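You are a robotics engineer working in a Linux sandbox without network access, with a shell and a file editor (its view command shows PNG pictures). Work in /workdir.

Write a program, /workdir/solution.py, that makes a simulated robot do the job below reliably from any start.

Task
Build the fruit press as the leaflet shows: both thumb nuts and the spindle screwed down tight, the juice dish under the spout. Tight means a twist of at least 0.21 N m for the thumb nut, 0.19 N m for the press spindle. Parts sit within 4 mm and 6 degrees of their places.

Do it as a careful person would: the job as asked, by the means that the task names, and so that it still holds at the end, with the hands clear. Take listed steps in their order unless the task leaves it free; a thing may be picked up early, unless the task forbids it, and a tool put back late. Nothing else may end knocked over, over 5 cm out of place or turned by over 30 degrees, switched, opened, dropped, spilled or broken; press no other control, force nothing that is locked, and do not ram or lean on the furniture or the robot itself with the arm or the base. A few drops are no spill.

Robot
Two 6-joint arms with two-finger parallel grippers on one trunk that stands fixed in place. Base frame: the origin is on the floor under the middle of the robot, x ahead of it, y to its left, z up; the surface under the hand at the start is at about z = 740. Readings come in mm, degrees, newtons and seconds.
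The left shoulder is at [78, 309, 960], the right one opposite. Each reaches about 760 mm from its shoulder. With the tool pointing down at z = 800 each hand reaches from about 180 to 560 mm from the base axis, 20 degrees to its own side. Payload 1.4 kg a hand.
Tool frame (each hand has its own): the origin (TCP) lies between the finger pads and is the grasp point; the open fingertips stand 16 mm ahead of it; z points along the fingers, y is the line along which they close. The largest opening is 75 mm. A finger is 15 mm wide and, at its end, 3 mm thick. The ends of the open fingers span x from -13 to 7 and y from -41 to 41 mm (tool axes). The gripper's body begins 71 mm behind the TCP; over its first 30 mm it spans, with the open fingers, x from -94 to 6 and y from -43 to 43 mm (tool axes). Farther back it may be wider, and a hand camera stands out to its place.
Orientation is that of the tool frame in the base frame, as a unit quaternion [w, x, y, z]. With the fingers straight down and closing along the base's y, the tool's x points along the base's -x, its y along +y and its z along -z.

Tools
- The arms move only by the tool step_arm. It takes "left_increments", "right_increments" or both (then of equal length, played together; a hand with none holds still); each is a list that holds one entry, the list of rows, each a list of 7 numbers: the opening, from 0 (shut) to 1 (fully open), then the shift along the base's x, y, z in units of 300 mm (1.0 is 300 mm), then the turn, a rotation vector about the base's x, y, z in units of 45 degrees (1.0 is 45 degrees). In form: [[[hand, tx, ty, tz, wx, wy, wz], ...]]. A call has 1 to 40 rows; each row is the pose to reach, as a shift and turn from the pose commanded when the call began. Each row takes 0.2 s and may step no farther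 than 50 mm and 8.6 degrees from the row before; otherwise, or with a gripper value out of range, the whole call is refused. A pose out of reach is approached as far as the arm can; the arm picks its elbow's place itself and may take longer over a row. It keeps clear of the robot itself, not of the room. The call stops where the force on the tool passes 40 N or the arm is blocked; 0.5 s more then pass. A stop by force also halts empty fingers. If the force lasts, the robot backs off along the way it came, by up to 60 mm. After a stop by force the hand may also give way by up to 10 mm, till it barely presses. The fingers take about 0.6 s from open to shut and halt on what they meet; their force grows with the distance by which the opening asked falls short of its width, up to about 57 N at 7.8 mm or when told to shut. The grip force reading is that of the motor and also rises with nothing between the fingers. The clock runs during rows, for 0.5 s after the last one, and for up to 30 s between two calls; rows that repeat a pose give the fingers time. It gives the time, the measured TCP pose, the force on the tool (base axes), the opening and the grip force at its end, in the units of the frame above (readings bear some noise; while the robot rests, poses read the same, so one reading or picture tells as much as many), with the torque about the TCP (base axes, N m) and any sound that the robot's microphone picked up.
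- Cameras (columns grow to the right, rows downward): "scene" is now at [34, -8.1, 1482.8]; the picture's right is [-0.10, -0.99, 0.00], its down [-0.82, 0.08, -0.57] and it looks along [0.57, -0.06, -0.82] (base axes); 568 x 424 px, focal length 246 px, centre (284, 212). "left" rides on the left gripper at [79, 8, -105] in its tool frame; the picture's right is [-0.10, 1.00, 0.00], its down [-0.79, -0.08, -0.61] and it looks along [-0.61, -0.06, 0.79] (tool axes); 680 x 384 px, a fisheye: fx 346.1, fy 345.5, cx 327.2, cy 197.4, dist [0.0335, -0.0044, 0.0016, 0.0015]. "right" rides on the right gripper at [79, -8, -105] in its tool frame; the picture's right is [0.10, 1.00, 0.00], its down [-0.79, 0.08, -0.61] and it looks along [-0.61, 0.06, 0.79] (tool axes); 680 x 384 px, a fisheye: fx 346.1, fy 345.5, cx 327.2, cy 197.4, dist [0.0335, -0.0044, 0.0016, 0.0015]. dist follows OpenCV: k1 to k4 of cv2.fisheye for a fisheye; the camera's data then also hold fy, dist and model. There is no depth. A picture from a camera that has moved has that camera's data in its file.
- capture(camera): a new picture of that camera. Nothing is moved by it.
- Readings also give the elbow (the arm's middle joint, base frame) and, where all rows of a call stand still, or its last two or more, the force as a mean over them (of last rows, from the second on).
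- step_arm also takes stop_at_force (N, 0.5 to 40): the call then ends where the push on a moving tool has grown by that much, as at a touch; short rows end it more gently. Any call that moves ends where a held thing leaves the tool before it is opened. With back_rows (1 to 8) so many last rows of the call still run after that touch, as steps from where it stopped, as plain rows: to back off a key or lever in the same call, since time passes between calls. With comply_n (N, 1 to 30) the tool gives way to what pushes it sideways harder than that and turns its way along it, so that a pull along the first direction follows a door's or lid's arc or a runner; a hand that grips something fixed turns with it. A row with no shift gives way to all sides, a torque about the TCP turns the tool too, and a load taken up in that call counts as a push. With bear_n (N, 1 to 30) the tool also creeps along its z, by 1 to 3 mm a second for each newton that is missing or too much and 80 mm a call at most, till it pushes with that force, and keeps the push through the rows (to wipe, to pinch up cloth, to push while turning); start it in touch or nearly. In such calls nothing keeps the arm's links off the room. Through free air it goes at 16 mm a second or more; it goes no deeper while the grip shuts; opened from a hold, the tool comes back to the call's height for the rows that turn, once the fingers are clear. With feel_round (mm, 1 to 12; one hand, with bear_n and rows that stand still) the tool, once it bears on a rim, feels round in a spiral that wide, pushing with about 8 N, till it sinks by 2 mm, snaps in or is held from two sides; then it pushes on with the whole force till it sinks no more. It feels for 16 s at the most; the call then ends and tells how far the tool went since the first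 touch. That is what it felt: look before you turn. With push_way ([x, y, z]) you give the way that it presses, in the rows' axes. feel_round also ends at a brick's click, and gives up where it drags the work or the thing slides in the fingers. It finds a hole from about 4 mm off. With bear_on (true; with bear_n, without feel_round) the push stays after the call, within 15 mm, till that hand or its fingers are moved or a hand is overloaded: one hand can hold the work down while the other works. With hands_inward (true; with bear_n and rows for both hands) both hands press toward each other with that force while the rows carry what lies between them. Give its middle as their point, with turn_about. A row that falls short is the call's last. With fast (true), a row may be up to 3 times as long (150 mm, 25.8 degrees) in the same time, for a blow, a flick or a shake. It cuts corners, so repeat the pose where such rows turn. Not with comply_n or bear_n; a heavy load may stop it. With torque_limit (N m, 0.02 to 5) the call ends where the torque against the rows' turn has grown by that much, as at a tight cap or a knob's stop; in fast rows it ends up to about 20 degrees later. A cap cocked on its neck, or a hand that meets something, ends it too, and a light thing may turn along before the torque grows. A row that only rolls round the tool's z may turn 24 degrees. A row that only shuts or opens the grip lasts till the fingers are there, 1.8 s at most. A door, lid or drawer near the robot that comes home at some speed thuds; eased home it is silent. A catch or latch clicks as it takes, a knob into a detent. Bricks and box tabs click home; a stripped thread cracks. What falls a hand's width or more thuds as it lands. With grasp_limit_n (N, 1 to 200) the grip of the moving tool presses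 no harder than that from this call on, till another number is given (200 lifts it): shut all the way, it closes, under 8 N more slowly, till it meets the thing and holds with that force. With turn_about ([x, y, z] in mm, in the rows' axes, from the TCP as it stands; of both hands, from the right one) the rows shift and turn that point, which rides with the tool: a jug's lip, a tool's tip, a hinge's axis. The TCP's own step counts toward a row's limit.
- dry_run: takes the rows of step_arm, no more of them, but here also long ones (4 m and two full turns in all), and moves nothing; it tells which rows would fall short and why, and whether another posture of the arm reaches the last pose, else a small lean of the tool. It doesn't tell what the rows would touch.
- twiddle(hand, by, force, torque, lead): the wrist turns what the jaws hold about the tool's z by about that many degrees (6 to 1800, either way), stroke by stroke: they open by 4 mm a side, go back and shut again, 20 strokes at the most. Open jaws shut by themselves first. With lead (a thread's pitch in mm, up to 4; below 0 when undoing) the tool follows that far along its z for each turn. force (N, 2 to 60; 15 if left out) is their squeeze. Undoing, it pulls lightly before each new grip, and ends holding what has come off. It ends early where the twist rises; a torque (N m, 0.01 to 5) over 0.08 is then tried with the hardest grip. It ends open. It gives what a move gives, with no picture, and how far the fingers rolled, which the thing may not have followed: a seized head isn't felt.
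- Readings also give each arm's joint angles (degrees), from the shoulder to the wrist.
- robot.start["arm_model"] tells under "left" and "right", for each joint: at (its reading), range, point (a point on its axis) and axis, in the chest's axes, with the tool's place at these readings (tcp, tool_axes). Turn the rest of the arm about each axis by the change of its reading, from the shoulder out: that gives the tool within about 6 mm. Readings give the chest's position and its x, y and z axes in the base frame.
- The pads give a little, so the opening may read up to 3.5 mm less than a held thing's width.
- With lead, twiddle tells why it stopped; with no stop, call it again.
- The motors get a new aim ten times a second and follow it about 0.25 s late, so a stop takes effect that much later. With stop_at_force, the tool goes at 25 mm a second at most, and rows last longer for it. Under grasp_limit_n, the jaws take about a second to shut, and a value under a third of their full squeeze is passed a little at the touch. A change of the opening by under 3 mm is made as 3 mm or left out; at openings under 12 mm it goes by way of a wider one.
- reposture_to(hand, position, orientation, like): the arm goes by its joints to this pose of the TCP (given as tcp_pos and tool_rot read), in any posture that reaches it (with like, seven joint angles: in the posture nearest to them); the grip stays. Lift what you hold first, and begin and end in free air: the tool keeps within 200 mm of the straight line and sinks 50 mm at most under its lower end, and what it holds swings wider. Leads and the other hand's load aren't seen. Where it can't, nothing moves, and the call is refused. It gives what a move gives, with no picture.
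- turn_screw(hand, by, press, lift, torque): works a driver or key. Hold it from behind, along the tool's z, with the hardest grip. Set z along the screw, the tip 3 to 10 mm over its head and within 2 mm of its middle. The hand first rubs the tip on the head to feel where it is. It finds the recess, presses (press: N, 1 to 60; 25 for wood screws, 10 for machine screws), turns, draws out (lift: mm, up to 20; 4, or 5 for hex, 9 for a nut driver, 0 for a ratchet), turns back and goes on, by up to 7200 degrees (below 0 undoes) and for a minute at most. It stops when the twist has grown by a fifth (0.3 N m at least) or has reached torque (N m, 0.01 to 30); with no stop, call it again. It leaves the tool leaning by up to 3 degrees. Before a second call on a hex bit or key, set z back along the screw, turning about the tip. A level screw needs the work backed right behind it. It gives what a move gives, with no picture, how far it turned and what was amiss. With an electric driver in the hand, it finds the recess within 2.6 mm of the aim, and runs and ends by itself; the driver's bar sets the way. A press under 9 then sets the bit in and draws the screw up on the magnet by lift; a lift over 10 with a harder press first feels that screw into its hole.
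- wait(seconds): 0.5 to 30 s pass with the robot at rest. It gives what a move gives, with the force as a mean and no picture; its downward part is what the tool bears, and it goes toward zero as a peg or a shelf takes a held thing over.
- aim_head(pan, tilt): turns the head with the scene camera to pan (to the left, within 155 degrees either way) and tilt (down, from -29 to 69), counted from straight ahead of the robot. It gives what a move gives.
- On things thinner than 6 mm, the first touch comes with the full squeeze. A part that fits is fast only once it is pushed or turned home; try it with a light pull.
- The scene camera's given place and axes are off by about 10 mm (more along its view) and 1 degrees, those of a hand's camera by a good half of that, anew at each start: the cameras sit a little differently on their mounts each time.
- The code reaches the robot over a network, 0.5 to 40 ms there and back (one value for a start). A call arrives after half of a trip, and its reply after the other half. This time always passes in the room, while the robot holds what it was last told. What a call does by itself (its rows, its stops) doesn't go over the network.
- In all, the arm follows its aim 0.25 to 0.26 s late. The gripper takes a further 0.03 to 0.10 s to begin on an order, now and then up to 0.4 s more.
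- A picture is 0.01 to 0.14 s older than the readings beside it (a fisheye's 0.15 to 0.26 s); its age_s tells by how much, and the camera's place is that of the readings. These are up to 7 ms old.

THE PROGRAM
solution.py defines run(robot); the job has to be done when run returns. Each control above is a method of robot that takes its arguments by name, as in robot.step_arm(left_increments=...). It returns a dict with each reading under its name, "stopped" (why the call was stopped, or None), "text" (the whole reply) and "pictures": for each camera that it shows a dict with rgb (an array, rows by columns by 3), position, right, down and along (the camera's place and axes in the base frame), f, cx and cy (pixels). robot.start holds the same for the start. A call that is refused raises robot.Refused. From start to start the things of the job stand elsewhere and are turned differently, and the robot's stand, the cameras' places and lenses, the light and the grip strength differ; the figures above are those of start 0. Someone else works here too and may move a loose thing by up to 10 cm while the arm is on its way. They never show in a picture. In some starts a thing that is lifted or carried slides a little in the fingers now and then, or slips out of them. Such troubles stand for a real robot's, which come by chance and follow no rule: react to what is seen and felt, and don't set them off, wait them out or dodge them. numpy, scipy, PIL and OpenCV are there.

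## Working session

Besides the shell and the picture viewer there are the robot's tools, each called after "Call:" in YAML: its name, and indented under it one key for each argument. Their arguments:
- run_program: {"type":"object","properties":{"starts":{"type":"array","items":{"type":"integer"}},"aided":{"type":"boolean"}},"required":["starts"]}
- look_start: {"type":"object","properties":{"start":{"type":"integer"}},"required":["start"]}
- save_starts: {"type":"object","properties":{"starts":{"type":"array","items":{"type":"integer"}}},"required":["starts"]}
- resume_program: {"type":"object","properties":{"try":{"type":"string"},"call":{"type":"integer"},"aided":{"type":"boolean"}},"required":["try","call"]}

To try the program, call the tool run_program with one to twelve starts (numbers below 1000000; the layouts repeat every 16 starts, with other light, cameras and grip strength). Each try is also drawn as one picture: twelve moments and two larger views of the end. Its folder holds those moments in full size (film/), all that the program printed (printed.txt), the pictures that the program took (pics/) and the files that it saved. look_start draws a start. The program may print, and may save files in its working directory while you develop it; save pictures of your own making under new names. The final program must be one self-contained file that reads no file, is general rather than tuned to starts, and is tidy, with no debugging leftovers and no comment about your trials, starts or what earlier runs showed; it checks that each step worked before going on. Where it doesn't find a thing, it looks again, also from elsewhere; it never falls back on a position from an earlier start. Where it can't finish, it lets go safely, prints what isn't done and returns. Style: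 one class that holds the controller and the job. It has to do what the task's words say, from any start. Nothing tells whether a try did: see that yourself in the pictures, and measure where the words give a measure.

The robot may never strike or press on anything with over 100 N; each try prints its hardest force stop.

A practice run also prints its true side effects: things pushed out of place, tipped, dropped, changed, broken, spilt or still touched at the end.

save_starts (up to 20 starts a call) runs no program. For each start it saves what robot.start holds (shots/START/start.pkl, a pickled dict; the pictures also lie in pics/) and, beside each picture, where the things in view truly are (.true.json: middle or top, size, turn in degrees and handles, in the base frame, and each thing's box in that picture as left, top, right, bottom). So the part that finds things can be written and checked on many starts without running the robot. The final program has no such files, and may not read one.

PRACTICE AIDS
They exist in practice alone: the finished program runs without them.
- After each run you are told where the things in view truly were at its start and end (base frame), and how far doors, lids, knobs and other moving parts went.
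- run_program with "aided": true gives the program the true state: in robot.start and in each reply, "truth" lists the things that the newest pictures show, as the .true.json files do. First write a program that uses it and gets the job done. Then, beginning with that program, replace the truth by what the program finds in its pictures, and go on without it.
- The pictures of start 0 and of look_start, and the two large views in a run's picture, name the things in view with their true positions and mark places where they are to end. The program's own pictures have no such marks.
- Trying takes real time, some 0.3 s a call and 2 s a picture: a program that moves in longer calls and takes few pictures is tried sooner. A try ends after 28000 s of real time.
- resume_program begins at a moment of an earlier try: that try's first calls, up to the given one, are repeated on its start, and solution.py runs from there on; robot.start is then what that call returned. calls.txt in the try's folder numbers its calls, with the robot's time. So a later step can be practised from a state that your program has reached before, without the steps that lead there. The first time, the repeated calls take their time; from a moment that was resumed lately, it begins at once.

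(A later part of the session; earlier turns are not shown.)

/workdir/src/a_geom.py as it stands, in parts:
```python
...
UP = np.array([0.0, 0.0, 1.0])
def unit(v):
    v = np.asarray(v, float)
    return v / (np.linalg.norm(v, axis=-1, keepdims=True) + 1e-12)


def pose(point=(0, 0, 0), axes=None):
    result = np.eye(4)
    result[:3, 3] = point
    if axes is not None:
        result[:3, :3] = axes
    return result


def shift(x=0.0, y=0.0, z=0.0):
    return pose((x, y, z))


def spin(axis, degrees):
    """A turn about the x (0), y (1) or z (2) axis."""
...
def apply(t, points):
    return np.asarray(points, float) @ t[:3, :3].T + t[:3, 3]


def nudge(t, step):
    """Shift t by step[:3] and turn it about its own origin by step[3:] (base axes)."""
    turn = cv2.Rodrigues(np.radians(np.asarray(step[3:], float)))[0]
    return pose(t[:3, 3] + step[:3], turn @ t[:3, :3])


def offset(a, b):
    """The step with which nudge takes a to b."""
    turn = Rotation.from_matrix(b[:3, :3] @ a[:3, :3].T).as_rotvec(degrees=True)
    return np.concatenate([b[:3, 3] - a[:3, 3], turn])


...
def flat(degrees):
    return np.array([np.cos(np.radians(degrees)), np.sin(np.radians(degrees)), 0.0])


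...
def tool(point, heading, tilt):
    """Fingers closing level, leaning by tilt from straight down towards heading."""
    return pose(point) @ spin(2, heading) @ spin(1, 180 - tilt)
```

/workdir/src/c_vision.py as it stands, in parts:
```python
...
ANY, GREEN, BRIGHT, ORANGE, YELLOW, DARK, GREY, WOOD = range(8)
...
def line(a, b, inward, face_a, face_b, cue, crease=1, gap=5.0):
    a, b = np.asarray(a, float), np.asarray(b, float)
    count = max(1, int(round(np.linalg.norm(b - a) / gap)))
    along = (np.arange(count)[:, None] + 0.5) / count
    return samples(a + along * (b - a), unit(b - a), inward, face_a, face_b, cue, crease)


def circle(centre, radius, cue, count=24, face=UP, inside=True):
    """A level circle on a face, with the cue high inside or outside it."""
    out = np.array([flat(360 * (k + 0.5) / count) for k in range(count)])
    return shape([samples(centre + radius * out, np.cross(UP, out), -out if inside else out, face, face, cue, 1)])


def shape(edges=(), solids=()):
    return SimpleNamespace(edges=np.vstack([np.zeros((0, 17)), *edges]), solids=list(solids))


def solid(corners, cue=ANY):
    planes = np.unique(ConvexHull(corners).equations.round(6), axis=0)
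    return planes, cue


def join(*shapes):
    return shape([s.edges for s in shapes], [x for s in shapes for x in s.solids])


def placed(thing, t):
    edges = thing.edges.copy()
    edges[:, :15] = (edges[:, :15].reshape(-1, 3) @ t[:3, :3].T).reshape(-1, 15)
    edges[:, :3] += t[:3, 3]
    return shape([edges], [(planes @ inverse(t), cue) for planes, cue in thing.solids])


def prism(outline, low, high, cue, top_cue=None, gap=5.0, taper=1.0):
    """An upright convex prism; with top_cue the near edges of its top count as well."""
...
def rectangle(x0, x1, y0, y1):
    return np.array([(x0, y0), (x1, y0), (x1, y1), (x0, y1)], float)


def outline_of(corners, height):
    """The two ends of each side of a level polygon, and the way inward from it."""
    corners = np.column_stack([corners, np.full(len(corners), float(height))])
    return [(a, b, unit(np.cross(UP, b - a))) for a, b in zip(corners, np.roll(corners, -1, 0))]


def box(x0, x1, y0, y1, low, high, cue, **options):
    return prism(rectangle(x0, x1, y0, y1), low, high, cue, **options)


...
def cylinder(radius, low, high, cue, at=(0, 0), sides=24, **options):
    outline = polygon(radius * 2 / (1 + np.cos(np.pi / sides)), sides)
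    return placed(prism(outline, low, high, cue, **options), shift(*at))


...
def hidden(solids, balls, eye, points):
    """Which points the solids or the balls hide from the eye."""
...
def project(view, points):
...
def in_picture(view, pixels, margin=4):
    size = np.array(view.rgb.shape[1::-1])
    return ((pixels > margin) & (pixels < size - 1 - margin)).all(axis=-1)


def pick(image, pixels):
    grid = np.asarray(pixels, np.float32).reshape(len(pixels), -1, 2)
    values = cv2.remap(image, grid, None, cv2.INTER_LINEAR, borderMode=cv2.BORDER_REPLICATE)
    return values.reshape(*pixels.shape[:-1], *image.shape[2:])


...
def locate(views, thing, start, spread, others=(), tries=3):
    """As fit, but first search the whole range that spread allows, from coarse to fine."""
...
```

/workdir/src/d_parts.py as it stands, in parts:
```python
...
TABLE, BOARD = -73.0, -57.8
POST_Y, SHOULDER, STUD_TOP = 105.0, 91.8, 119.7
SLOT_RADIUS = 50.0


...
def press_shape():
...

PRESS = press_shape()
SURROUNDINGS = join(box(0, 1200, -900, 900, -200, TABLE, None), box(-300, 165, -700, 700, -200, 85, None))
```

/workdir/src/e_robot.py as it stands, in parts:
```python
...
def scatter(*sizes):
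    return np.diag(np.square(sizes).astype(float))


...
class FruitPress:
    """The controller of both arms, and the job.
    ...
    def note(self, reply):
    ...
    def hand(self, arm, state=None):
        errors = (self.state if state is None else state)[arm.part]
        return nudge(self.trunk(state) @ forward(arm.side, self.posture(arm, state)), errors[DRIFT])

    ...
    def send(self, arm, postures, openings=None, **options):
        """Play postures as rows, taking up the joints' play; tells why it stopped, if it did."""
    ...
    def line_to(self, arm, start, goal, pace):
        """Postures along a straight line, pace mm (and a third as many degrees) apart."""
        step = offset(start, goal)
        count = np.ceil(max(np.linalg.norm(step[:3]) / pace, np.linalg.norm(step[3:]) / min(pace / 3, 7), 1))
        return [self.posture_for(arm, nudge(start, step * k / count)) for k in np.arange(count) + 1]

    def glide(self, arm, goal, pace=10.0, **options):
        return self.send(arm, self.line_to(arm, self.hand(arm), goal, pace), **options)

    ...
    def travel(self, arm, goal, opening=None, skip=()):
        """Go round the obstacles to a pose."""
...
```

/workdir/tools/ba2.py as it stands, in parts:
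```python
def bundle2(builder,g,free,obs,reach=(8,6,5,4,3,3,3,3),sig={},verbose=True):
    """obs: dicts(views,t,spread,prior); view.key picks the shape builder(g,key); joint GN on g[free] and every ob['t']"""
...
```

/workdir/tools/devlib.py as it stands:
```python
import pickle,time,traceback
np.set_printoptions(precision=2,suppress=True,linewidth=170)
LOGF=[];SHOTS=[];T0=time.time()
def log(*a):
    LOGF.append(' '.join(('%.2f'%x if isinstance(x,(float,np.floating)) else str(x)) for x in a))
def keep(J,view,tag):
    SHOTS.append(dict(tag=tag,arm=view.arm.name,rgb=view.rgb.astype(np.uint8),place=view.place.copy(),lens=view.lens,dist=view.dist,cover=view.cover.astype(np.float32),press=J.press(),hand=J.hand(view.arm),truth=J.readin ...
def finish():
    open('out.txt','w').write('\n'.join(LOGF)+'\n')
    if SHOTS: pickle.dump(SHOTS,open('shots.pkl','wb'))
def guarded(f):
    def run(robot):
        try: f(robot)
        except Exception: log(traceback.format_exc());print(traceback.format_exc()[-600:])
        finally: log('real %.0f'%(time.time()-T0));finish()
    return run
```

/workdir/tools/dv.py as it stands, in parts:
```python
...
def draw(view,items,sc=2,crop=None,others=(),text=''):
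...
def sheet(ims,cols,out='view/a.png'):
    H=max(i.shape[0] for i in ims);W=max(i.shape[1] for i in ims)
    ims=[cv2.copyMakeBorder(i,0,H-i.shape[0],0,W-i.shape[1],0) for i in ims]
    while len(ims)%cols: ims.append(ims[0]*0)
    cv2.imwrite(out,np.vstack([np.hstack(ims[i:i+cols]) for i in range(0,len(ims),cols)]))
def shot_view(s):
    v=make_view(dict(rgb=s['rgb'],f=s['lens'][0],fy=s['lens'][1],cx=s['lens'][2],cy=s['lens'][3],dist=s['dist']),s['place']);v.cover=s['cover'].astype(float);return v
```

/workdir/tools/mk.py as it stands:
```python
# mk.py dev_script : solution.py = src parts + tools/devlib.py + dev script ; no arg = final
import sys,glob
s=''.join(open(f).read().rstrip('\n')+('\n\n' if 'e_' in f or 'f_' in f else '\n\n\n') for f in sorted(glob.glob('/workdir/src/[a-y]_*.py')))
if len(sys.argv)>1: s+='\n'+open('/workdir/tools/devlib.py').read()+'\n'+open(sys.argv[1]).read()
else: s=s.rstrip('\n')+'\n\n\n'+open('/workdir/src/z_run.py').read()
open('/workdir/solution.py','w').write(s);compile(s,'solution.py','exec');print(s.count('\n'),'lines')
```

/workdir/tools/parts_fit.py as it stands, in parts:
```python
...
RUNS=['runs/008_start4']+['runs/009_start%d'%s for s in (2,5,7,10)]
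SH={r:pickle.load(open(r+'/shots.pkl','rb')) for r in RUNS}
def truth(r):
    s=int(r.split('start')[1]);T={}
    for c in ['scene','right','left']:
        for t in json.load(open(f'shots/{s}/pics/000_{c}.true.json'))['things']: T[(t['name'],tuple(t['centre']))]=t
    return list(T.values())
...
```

View /workdir/view/a.png

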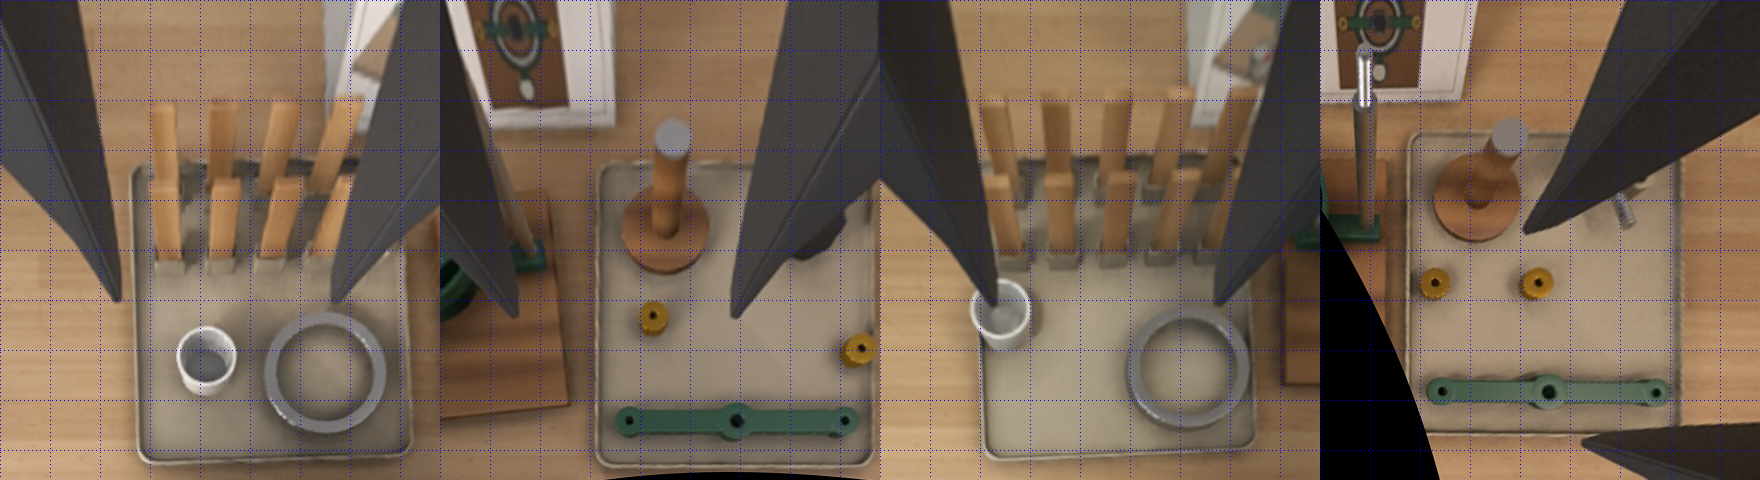

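```bash
cd /workdir && cat > dev/fine.py <<'E'
@guarded
def run(robot):
    J=FruitPress(robot);a=J.left;J.state[:4]=500,-40,813,0
    R=np.random.default_rng(1)
    def err(g): return offset(g,J.hand(a))
    def jerr(): return a.joints-a.command
    for k in range(4):
        g=tool((430+R.uniform(-40,60),R.uniform(20,120),1000),R.uniform(-60,10),R.uniform(30,45))
        J.travel(a,shift(z=25)@g,30);log('--',k,'travel',err(shift(z=25)@g),jerr())
        J.glide(a,g,4);log('down4',err(g),jerr())
        J.note(robot.wait(seconds=2));log('wait',err(g),jerr())
        bias=np.zeros(6)
        for i in range(3):
            bias-=err(g)*(i>0);aim=nudge(g,bias);via=nudge(aim,[3,4,6,0,0,0])
            J.send(a,J.line_to(a,J.hand(a),via,4)+J.line_to(a,via,aim,1.3));log(' again',err(g),jerr())
        low=shift(z=-8)@aim
        J.send(a,J.line_to(a,aim,low,1.5));log(' lower',err(shift(z=-8)@g),jerr())
        for d in ((1,0,0),(0,1,0),(-1,0,0),(0,-1,0)):
            h=J.hand(a);n=shift(*d)@low;J.send(a,J.line_to(a,low,n,.25));low=n;log('  small',d,offset(h,J.hand(a)),jerr())
E
python tools/mk.py dev/fine.py
```

```text
905 lines
```

Call:
run_program:
  starts: [4]

```text
start 4: the program ran to its end; ended at 86 s after 44 calls; force stops 0; side effects: none; picture: runs/010_start4/film.png
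truly, at the start (base frame, mm): press base middle [407.0, -89.0, 836.0], turned -84.0 degrees; beech stave middle [520.0, 319.0, 787.0], turned -89.0 degrees; beech stave middle [521.0, 269.0, 787.0], turned -89.0 degrees; beech stave middle [522.0, 219.0, 787.0], turned -89.0 degrees; beech stave middle [523.0, 169.0, 787.0], turned -89.0 degrees; beech stave middle [524.0, 119.0, 787.0], turned -89.0 degrees; beech stave middle [455.0, 318.0, 787.0], turned -89.0 degrees; beech stave middle [456.0, 268.0, 787.0], turned -89.0 degrees; beech stave middle [457.0, 218.0, 787.0], turned -89.0 degrees; beech stave middle [458.0, 168.0, 787.0], turned -89.0 degrees; beech stave middle [459.0, 118.0, 787.0], turned -89.0 degrees; steel hoop middle [338.0, 165.0, 752.0], turned -89.0 degrees; pressing plate middle [488.0, -320.0, 789.0], turned -90.0 degrees; cross beam middle [293.0, -390.0, 753.0], turned -90.0 degrees; juice dish middle [345.0, 283.0, 761.0], turned 44.0 degrees; thumb nut middle [395.0, -308.0, 754.0], turned 92.0 degrees
truly, at the end (base frame, mm): press base middle [407.0, -89.0, 836.0], turned -84.0 degrees; beech stave middle [520.0, 319.0, 787.0], turned -89.0 degrees; beech stave middle [521.0, 269.0, 787.0], turned -89.0 degrees; beech stave middle [522.0, 219.0, 787.0], turned -89.0 degrees; beech stave middle [523.0, 169.0, 787.0], turned -89.0 degrees; beech stave middle [524.0, 119.0, 787.0], turned -89.0 degrees; beech stave middle [455.0, 318.0, 787.0], turned -89.0 degrees; beech stave middle [456.0, 268.0, 787.0], turned -89.0 degrees; beech stave middle [457.0, 218.0, 787.0], turned -89.0 degrees; beech stave middle [458.0, 168.0, 787.0], turned -89.0 degrees; beech stave middle [459.0, 118.0, 787.0], turned -89.0 degrees; steel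 hoop middle [338.0, 165.0, 752.0], turned -89.0 degrees; pressing plate middle [488.0, -320.0, 789.0], turned -90.0 degrees; cross beam middle [293.0, -390.0, 753.0], turned -90.0 degrees; juice dish middle [345.0, 283.0, 761.0], turned 44.0 degrees; thumb nut middle [395.0, -308.0, 754.0], turned 92.0 degrees
```

```bash
cd /workdir && cat runs/010_start4/out.txt
```

```text
-- 0 travel [-0.4   1.91  2.04  0.06 -0.1   0.14] [-0.2  -0.28 -0.14  0.39  0.03 -0.12]
down4 [-0.34  0.09  2.58 -0.03 -0.37 -0.11] [ 0.02 -0.36 -0.04  0.08  0.12 -0.16]
wait [-0.55 -0.23  2.59 -0.03 -0.38 -0.13] [ 0.08 -0.38 -0.01  0.06  0.16 -0.11]
 again [-0.   -0.7   0.54  0.01 -0.07 -0.21] [-0.13  0.04 -0.15  0.09 -0.18 -0.25]
 again [-0.24  0.05 -1.2   0.09  0.15 -0.13] [-0.19  0.16 -0.1   0.14 -0.14 -0.32]
 again [ 0.4  -0.2   1.36  0.09  0.15 -0.13] [-0.11  0.39 -0.77  0.79 -0.28 -0.45]
 lower [0.04 1.03 1.71 0.07 0.11 0.25] [-0.02  0.1  -0.49  0.67  0.01 -0.16]
  small (1, 0, 0) [ 0.37 -0.19  0.13 -0.07 -0.12  0.01] [ 0.04 -0.13 -0.19  0.43  0.03  0.04]
  small (0, 1, 0) [ 0.25  0.45  0.   -0.03  0.04  0.05] [ 0.1  -0.03 -0.3   0.43  0.07  0.09]
  small (-1, 0, 0) [-1.02  0.03 -1.14  0.08  0.19 -0.04] [ 0.09  0.15 -0.34  0.51  0.16 -0.08]
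  small (0, -1, 0) [ 0.31 -0.1  -0.1  -0.04 -0.11  0.  ] [-0.07  0.07 -0.18  0.37 -0.05 -0.19]
-- 1 travel [-0.1   1.2   0.21 -0.12  0.17  0.03] [-0.21 -0.12  0.06  0.1  -0.26 -0.06]
down4 [ 0.73  0.26 -0.52 -0.05  0.37  0.09] [-0.19  0.35 -0.45  0.38 -0.38  0.04]
wait [ 0.69  0.29 -0.51 -0.05  0.36  0.09] [-0.21  0.33 -0.43  0.38 -0.39  0.03]
 again [ 0.6   0.33  0.19 -0.1   0.25 -0.01] [-0.4   0.18 -0.35  0.28 -0.43 -0.18]
 again [-0.34  0.51 -0.7   0.1  -0.05 -0.02] [-0.18  0.05 -0.02  0.08 -0.22 -0.23]
 again [-0.37  0.5   1.84  0.07 -0.09 -0.02] [-0.19 -0.1  -0.21  0.38 -0.2  -0.19]
 lower [ 0.24 -0.13  3.87 -0.04 -0.14 -0.06] [-0.21 -0.02 -0.75  0.71 -0.32 -0.32]
  small (1, 0, 0) [ 0.36 -0.08 -1.76  0.02 -0.05  0.03] [ 0.12 -0.13 -0.19  0.27  0.02 -0.07]
  small (0, 1, 0) [-0.16  0.35 -0.7   0.17  0.14  0.03] [ 0.07  0.13 -0.44  0.52  0.14  0.03]
  small (-1, 0, 0) [-0.69  0.19 -1.08  0.02  0.08  0.03] [-0.03  0.23 -0.35  0.4  -0.08 -0.01]
  small (0, -1, 0) [ 0.   0.  -0.1  0.   0.   0. ] [-0.15  0.08 -0.13  0.29 -0.14 -0.12]
-- 2 travel [-0.14  1.44  0.72  0.03 -0.05  0.31] [-0.08 -0.18  0.1   0.12  0.17  0.17]
down4 [ 0.03  1.15 -2.18  0.32  0.31  0.27] [-0.07  0.27 -0.05  0.28  0.18  0.27]
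wait [ 0.03  1.15 -2.18  0.32  0.31  0.27] [-0.07  0.27 -0.05  0.28  0.18  0.27]
 again [ 0.21  0.06  2.42 -0.15 -0.03 -0.04] [-0.23 -0.05 -0.44  0.35 -0.25 -0.16]
 again [-0.3   0.42 -1.39 -0.09  0.07 -0.05] [-0.18 -0.22  0.1  -0.04 -0.41 -0.18]
 again [ 0.05  0.13  0.79 -0.14 -0.01 -0.07] [-0.26 -0.32  0.1  -0.05 -0.52 -0.26]
 lower [-0.14 -0.16 -0.05  0.21 -0.   -0.03] [-0.05 -0.11 -0.07  0.14 -0.13 -0.12]
  small (1, 0, 0) [ 0.32  0.05  0.07  0.04 -0.06 -0.21] [ 0.01 -0.3   0.21 -0.03 -0.15 -0.3 ]
  small (0, 1, 0) [-0.12 -0.1   0.34 -0.11  0.06  0.18] [ 0.12 -0.12 -0.15  0.23  0.01  0.14]
  small (-1, 0, 0) [ 0.04  0.17 -0.11 -0.05  0.01  0.28] [-0.05  0.08 -0.42  0.34 -0.03  0.22]
  small (0, -1, 0) [ 0.07 -0.24  0.24 -0.03 -0.04 -0.02] [-0.07 -0.08 -0.22  0.23 -0.16  0.11]
-- 3 travel [ 0.77 -0.6  -1.94  0.19  0.13  0.27] [ 0.13  0.33 -0.02 -0.14  0.32  0.26]
down4 [-0.07 -0.01  0.08  0.31  0.36  0.27] [ 0.12  0.35 -0.61  0.69  0.4   0.25]
wait [-0.06 -0.01 -0.02  0.31  0.36  0.27] [ 0.12  0.35 -0.59  0.67  0.4   0.25]
 again [ 0.05  0.05 -0.62  0.38  0.33  0.16] [-0.05  0.39 -0.51  0.58  0.27 -0.01]
 again [ 0.21 -0.48 -0.65 -0.17  0.18 -0.48] [-0.29  0.58 -0.61  0.61 -0.37 -0.38]
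 again [ 0.09  0.47  0.16 -0.2  -0.02  0.09] [-0.23  0.45 -0.44  0.46 -0.42 -0.2 ]
 lower [-0.22 -0.27  1.05 -0.17 -0.26  0.2 ] [ 0.04  0.28 -0.37  0.33 -0.12 -0.02]
  small (1, 0, 0) [ 0.1   0.18 -0.02 -0.    0.01  0.01] [ 0.08  0.1  -0.16  0.31 -0.1   0.03]
  small (0, 1, 0) [ 0.8   1.4   0.01 -0.    0.    0.  ] [-0.04  0.22 -0.3   0.34 -0.17 -0.07]
  small (-1, 0, 0) [-0.24  0.12 -0.29  0.    0.   -0.  ] [-0.22  0.36 -0.39  0.31 -0.27 -0.23]
  small (0, -1, 0) [ 0.23 -0.21  0.29 -0.05 -0.04 -0.02] [-0.3   0.28 -0.35  0.29 -0.45 -0.29]
real 30
```

```bash
cd /workdir; cat > tools/parts_fit2.py <<'E'
import sys;A=sys.argv;exec(open('/workdir/tools/parts_fit.py').read().split("if __name__")[0])
def tray(g,k=None):
    a,b,h,w=g['a'],g['b'],g['h'],g['w'];E=[]
    for p,q,n in outline_of(rectangle(-a,a,-b,b),h):
        d=unit(q-p);p,q=p+18*d,q-18*d;gap=np.linalg.norm(q-p)/12
        E+=[line(p,q,n,-n,UP,GREY,0,gap),line(p+w*n,q+w*n,-n,UP,UP,BRIGHT,1,gap),line(p-h*UP+g['f']*n,q-h*UP+g['f']*n,n+UP,-n,-UP,GREY,0,gap)]
    return shape(E)
def pocket(g):
    return box(-g['px'],g['px'],-g['py'],g['py'],0,g['ph'],None)
def stave2(g,k=None):
    s=box(-g['t'],g['t'],-g['w'],g['w'],0,g['h'],ORANGE,gap=4.1,top_cue=BRIGHT)
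    E=[line(p,q,UP,-n,-n,ORANGE,1,4.1) for p,q,n in outline_of(rectangle(-g['t']-.5,g['t']+.5,-g['w']-.5,g['w']+.5),g['ph'])]
    return join(s,shape(E),box(-g['t']-.6,g['t']+.6,-g['w']-.6,g['w']+.6,0,g['ph']-1,None))
def rack(g,k=None): return join(*[placed(stave2(g),shift(g['x0']+x,g['y0']+y,5)) for x in(0,65) for y in range(-100,101,50)],*([tray(g)] if g.get('tray') else []))
if A[1]=='tray':
  g=dict(a=150,b=137,h=12,w=4,f=0,t=4.3,h_=0,ph=18,x0=45,y0=0);obs=[]
  for r in RUNS:
    T=truth(r);st=np.array([t['centre'] for t in T if t['name']=='beech stave']);yaw=[t['yaw'] for t in T if t['name']=='beech stave'][0]+90
    L=shift(*st.mean(0)[:2],740)@spin(2,yaw)@shift(-78)
    vs=[shot_view(s) for s in SH[r] if s['arm']=='left' and s['tag']!='press'];sp=scatter(10,10,1,.3,.3,2)
    f=locate(vs[:1],tray(g),L,sp);print(r,f.share,offset(L,f.pose));obs.append(dict(views=vs,t=f.pose,spread=sp,prior=L))
  g=bundle2(tray,g,['a','b','h','w','f'],obs,reach=(8,6,5,4,3,3))
  sheet([draw(v,[(tray(g),obs[0]['t'])],1) for v in obs[0]['views'][:4]],2)
  g2=dict(t=4.3,w=11.3,h=85,ph=18,x0=45,y0=0);obs2=[]
  for o in obs:
    sp=scatter(8,8,1,.3,.3,.7);f=locate(o['views'][3:5],rack(g2),o['t'],sp);print(f.share,offset(o['t'],f.pose))
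    obs2+=[dict(views=[v],t=f.pose,spread=scatter(3,3,2,.5,.5,.7),prior=f.pose) for v in o['views'][3:5]+o['views'][-1:]]
  g2=bundle2(rack,g2,['t','w','h','ph'],obs2,reach=(5,4,3,3))
  sheet([draw(v,[(tray(g),obs[0]['t'])],1.1) for v in obs[0]['views'][:2]]+[draw(o['views'][0],[(rack(g2),o['t'])],1.1) for o in obs2[:2]],2)
E
timeout 500 python tools/parts_fit2.py tray
```

```text
runs/008_start4 0.6477272727272727 [-20.53  13.86   1.09  -0.08  -0.06   0.84]
runs/009_start2 0.5595238095238095 [-18.58   0.84   1.91  -0.    -0.06   0.1 ]
runs/009_start5 0.6533333333333333 [-14.67  18.48  -0.51   0.16   0.03   0.62]
runs/009_start7 0.5789473684210527 [-11.62   7.84   1.5   -0.03  -0.01  -0.48]
runs/009_start10 0.5581395348837209 [-18.63   2.59   0.16  -0.02  -0.02  -0.53]
0 share 0.274 min 0.20 rms 0.662
5 share 0.426 min 0.29 rms 0.593
a=153.75(0.20) b=139.75(0.13) h=8.57(0.44) w=3.10(0.12) f=0.08(0.21)
0.5179153094462541 [ 9.55  0.6  -2.69 -0.02  0.07 -0.12]
0.533457249070632 [ 7.16  2.39 -2.66 -0.04  0.15 -0.17]
0.5047244094488189 [ 8.27 -3.4  -2.61  0.1   0.1  -0.19]
0.43407864302235927 [ 8.8   0.85 -2.65 -0.03  0.12 -0.31]
0.5179127725856698 [ 7.82 -0.19 -2.62  0.07  0.12  0.04]
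0 share 0.393 min 0.13 rms 0.633
3 share 0.586 min 0.26 rms 0.509
t=4.23(0.03) w=11.01(0.03) h=82.92(0.34) ph=16.81(0.38)
```

View /workdir/view/a.png

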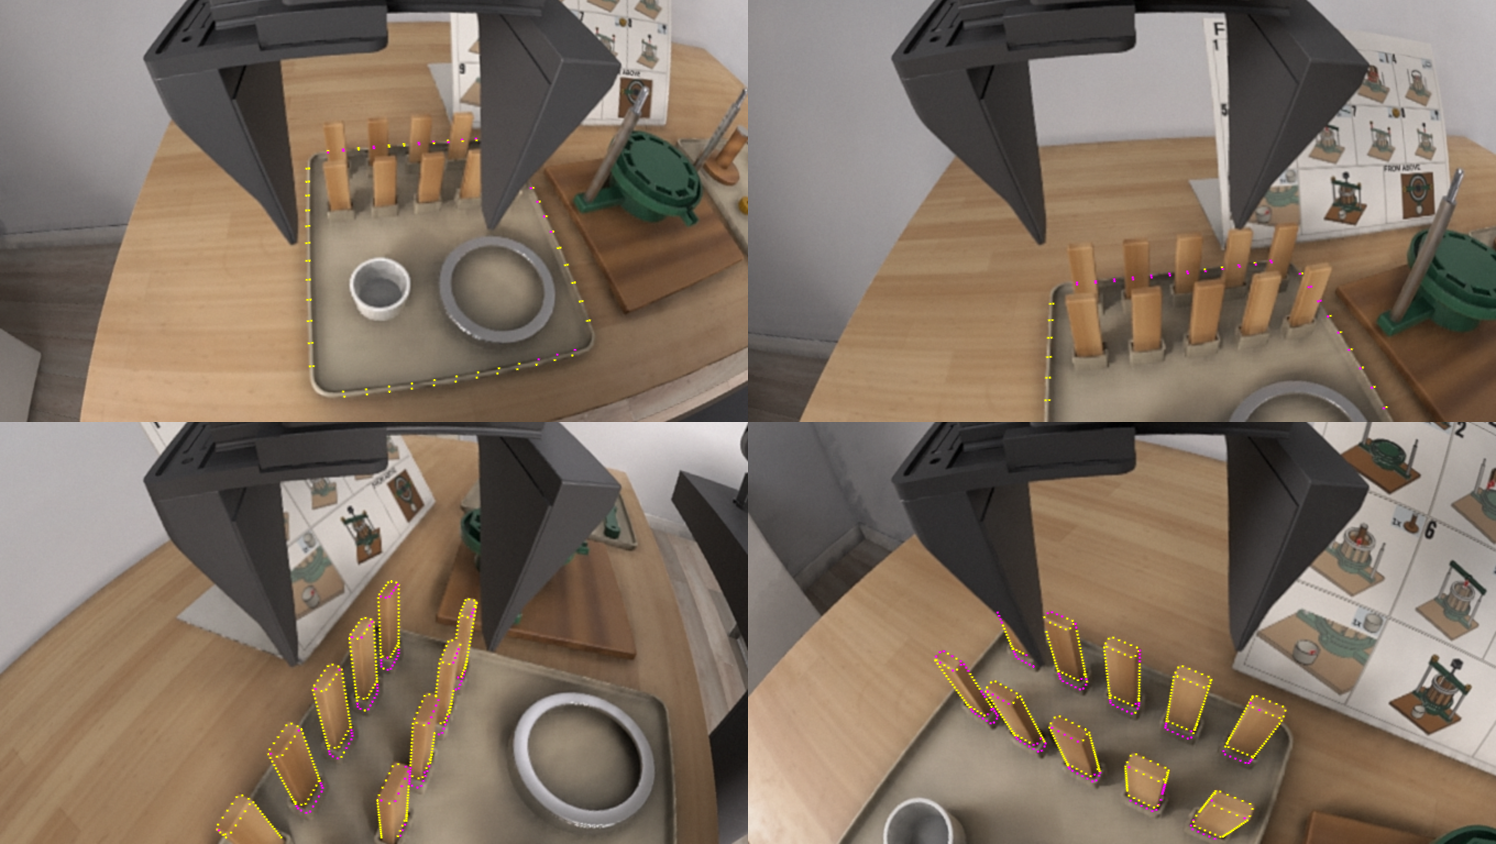

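```bash
cd /workdir && python - <<'E'
p='src/d_parts.py';s=open(p).read()
a=s.index('PRESS = press_shape()')
s=s[:a]+'''def stave_shape(sunk=0):
    return box(-4.3, 4.3, -11.15, 11.15, sunk, 84.6, ORANGE, gap=3.5, top_cue=BRIGHT)


def tray_shape():
    edges, walls = [], []
    for a, b, inward in outline_of(rectangle(-153, 153, -139, 139), 11):
        c, d = a + 18 * unit(b - a), b - 18 * unit(b - a)
        edges += [line(c, d, inward, -inward, UP, GREY, 0, 14),
                  line(c + 3 * inward, d + 3 * inward, -inward, UP, UP, BRIGHT, 1, 14)]
        walls.append(solid([p + w * inward - h * UP for p in (a, b) for w in (0, 3.5) for h in (0, 11)]))
    return join(shape(edges, walls), box(-153, 153, -139, 139, 0, TRAY_FLOOR - 0.1, None))


def hoop_shape():
    sector = [r * flat(turn)[:2] for r, turn in ((48.5, -10), (63.4, -10), (63.4, 10), (48.5, 10))]
    return join(circle(15 * UP, 60.7, GREY, 48), circle(15 * UP, 48.9, GREY, 48, inside=False),
                *(placed(prism(sector, 0, 14, None), spin(2, turn)) for turn in range(0, 360, 20)))


def plate_shape():
    return join(circle(10 * UP, 43.2, ORANGE, 48), cylinder(43.5, 0, 9.5, None),
                cylinder(14.4, 10, 86, ANY, sides=16, gap=6), circle(89 * UP, 14.3, GREY, 24),
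                cylinder(14.3, 86, 88.5, None, sides=16))


def beam_shape():
    parts = [box(-10.1, 10.1, -POST_Y, POST_Y, 0.5, 15.5, GREEN, gap=6)]
    for y, boss, hole in ((-POST_Y, 13.9, 4.25), (0, 17.9, 6.3), (POST_Y, 13.9, 4.25)):
        parts += [cylinder(boss, 0.5, 15.5, GREEN, (0, y), sides=16, gap=7), circle((0, y, 15.6), hole, DARK, 14)]
    return join(*parts)


def spindle_shape():
    lobes = [r * flat(turn + aside)[:2] for turn in range(0, 360, 60) for r, aside in ((24.6, -7), (24.6, 7))]
    return join(prism(lobes, KNOB_LOW, KNOB_HIGH, DARK, gap=4), cylinder(5.8, 0, KNOB_LOW, GREY, sides=12, gap=4))


PRESS, STAVE, TRAY = press_shape(), stave_shape(), tray_shape()
HOOP, PLATE, BEAM, SPINDLE = hoop_shape(), plate_shape(), beam_shape(), spindle_shape()
NUT = join(cylinder(14.9, 5.7, 18, YELLOW, gap=4), circle(18 * UP, 4.05, DARK, 12), cylinder(8, 0, 5.7, None))
DISH = join(cylinder(27.9, 1, 32.5, BRIGHT, taper=0.9, gap=7), circle(32.5 * UP, 24.5, BRIGHT, inside=False))
POCKETS = [shift(x, y, TRAY_FLOOR) for x in (53, 118) for y in range(-100, 101, 50)]
RACK = join(TRAY, *(placed(box(-8, 8, -15, 15, 0, POCKET_DEPTH - 1, None), pocket) for pocket in POCKETS))
SURROUNDINGS = join(box(0, 1200, -900, 900, -200, TABLE, None), box(-300, 165, -700, 700, -200, 85, None))
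'''
s=s.replace("SLOT_RADIUS = 50.0\n","SLOT_RADIUS, SLOT_DEPTH = 50.0, 10.0\nTRAY_FLOOR, POCKET_DEPTH = 5.0, 17.0\nKNOB_LOW, KNOB_HIGH = 60.0, 78.0\n")
open(p,'w').write(s)
E
cat > /tmp/t.py <<'E'
import sys;exec(open('/workdir/tools/parts_fit.py').read().split("if __name__")[0])
def sp(g,k=None):
    lobes = [g['r'] * flat(turn + aside)[:2] for turn in range(0, 360, 60) for aside in (-7,7)]
    return join(prism(lobes, 0, g['t'], DARK, gap=4.3), cylinder(g['rs'], -g['L'], 0, ANY, sides=12, gap=g['L']/12.))
g=dict(r=24.6,t=18,rs=5.8,L=60);obs=[]
for r in RUNS:
    vs=[shot_view(s) for s in SH[r] if s['tag']=='spindle']
    if not vs: continue
    P=[];
    for v in vs:
        X,Y=np.meshgrid(np.arange(380,680,3.),np.arange(-620,-250,3.));W=np.dstack([X,Y,X*0+766]).reshape(-1,3);px=project(v,W)
        d=pick(cv2.GaussianBlur(v.rgb.mean(2),(0,0),8),px.reshape(*X.shape,2)).ravel()+300*(hidden([],v.cover+(0,0,0,10),v.place[:3,3],W)|~in_picture(v,px));P.append(d)
    c=W[np.sum(P,0).argmin()];best=None
    for yaw in range(0,360,20):
        t=pose(c)@spin(2,yaw)@spin(1,90)@spin(2,30)@shift(z=-9);f=locate(vs,sp(g),t,scatter(5,5,2,4,4,8),tries=1)
        if best is None or f.count>best.count: best=f
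    print(r,best.share,best.pose[:3,3],best.pose[:3,2]);obs.append(dict(views=vs,t=best.pose,spread=scatter(5,5,5,9,9,9),prior=best.pose))
g=bundle2(sp,g,['r','t','rs','L'],obs,reach=(8,6,5,4,3,3));ims=[]
for o in obs:
    print(o['t'][:3,3],o['t'][:3,2],o['t'][:3,0])
    for v in o['views']:
        c=project(v,apply(o['t'],(0,0,-15)));R=75;ims.append(draw(v,[(sp(g),o['t'])],2.4,(c[0]-R,c[1]-R,c[0]+R,c[1]+R)))
sheet(ims,4)
E
timeout 500 python /tmp/t.py
```

```text
runs/008_start4 0.48672566371681414 [ 467.77 -467.16  765.32] [-0.95 -0.3  -0.04]
runs/009_start2 0.5645161290322581 [ 504.04 -295.41  766.16] [-0.13  0.99 -0.02]
runs/009_start7 0.5177304964539007 [ 528.13 -372.3   765.57] [ 0.91  0.42 -0.02]
runs/009_start10 0.36134453781512604 [ 527.25 -283.85  765.77] [-0.47  0.88 -0.03]
0 share 0.478 min 0.35 rms 0.553
5 share 0.498 min 0.35 rms 0.557
r=24.46(0.19) t=17.62(0.43) rs=5.50(0.13) L=60.20(0.44)
[ 467.79 -467.21  765.37] [-0.95 -0.3  -0.03] [ 0.17 -0.44 -0.88]
[ 503.61 -295.3   766.24] [-0.13  0.99 -0.02] [-0.58 -0.09 -0.81]
[ 528.13 -372.16  766.04] [ 0.91  0.41 -0.04] [-0.25  0.47 -0.85]
[ 527.31 -283.74  765.42] [-0.46  0.89 -0.03] [-0.46 -0.27 -0.84]
```

View /workdir/view/a.png

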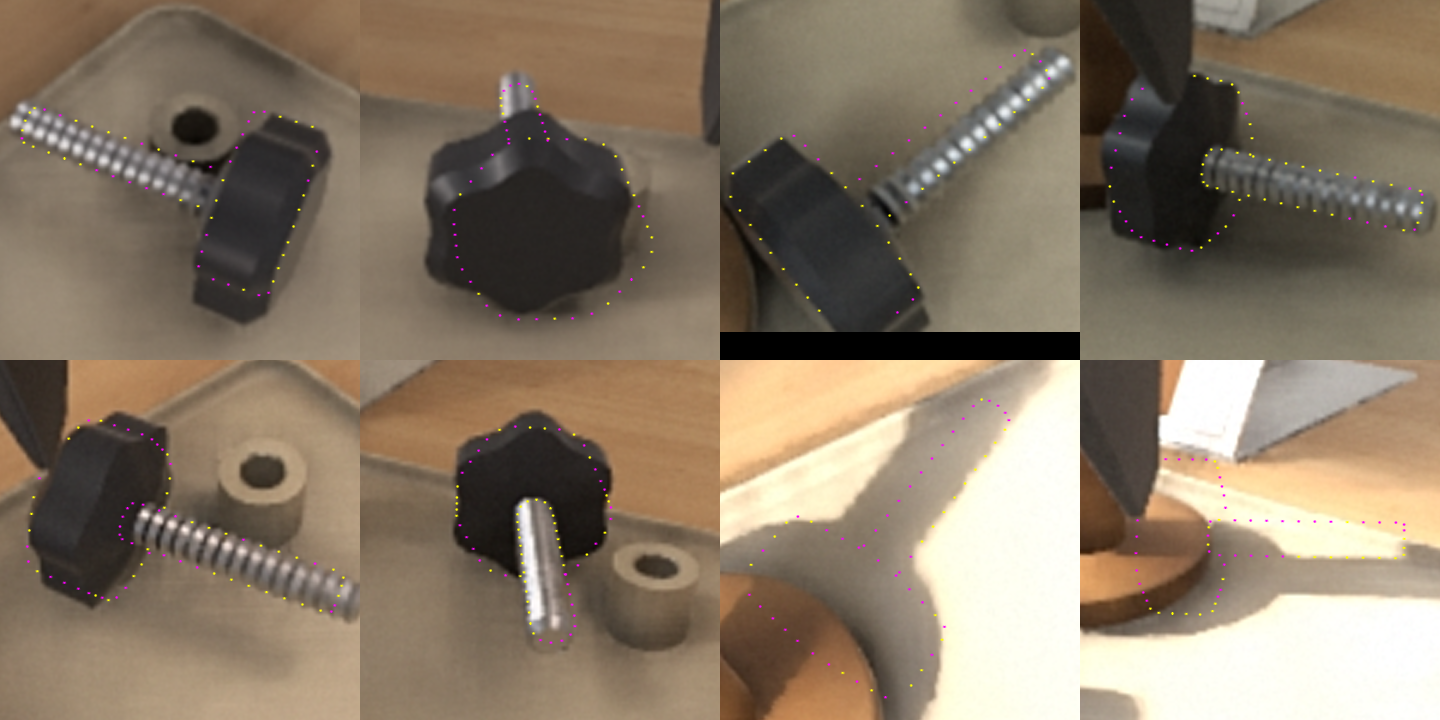

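```bash
cd /workdir && sed -i 's/for r in RUNS:/for r in RUNS[:4]:/; s/@spin(2,30)@shift(z=-9)/@shift(z=-9)/; s/X\*0+766/X*0+769/; s/g=dict(r=24.6,t=18,rs=5.8,L=60)/g=dict(r=26,t=18,rs=5.8,L=62,rv=21.5,a=7)/; s/scatter(5,5,2,4,4,8)/scatter(5,5,3,4,4,8)/' /tmp/t.py && python - <<'E'
s=open('/tmp/t.py').read()
s=s.replace("for aside in (-7,7)]","for aside in (-g['a'],g['a'])]").replace("['r','t','rs','L']","['r','t','rs','L','a']").replace("sheet(ims,4)","sheet(ims,3)")
s=s.replace("obs.append(dict(views=vs,t=best.pose,spread=scatter(5,5,5,9,9,9),prior=best.pose))","obs+=[dict(views=[v],t=best.pose,spread=scatter(2,2,2,3,3,3),prior=best.pose) for v in vs]")
open('/tmp/t.py','w').write(s)
E
timeout 500 python /tmp/t.py
```

```text
runs/008_start4 0.609375 [ 462.58 -461.64  770.15] [-0.98 -0.21  0.01]
runs/009_start2 0.5661764705882353 [ 501.19 -293.61  767.7 ] [-0.19  0.98  0.01]
runs/009_start7 0.6533333333333333 [ 527.16 -372.25  767.38] [0.9  0.43 0.04]
0 share 0.590 min 0.45 rms 0.590
5 share 0.710 min 0.45 rms 0.539
r=26.56(0.18) t=16.64(0.47) rs=5.36(0.13) L=62.41(0.56) a=3.12(0.93)
[ 462.11 -461.49  770.37] [-0.98 -0.21  0.03] [-0.02 -0.03 -1.  ]
[ 462.92 -461.69  771.13] [-0.98 -0.21 -0.02] [ 0.02 -0.03 -1.  ]
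[ 500.01 -292.92  768.03] [-0.2   0.98  0.04] [-0.03  0.03 -1.  ]
[ 501.23 -293.8   767.8 ] [-0.18  0.98  0.02] [-0.    0.02 -1.  ]
[ 527.93 -372.73  766.75] [0.9  0.43 0.03] [ 0.04  0.   -1.  ]
[ 527.67 -371.8   767.78] [0.9  0.42 0.03] [ 0.03  0.01 -1.  ]
```

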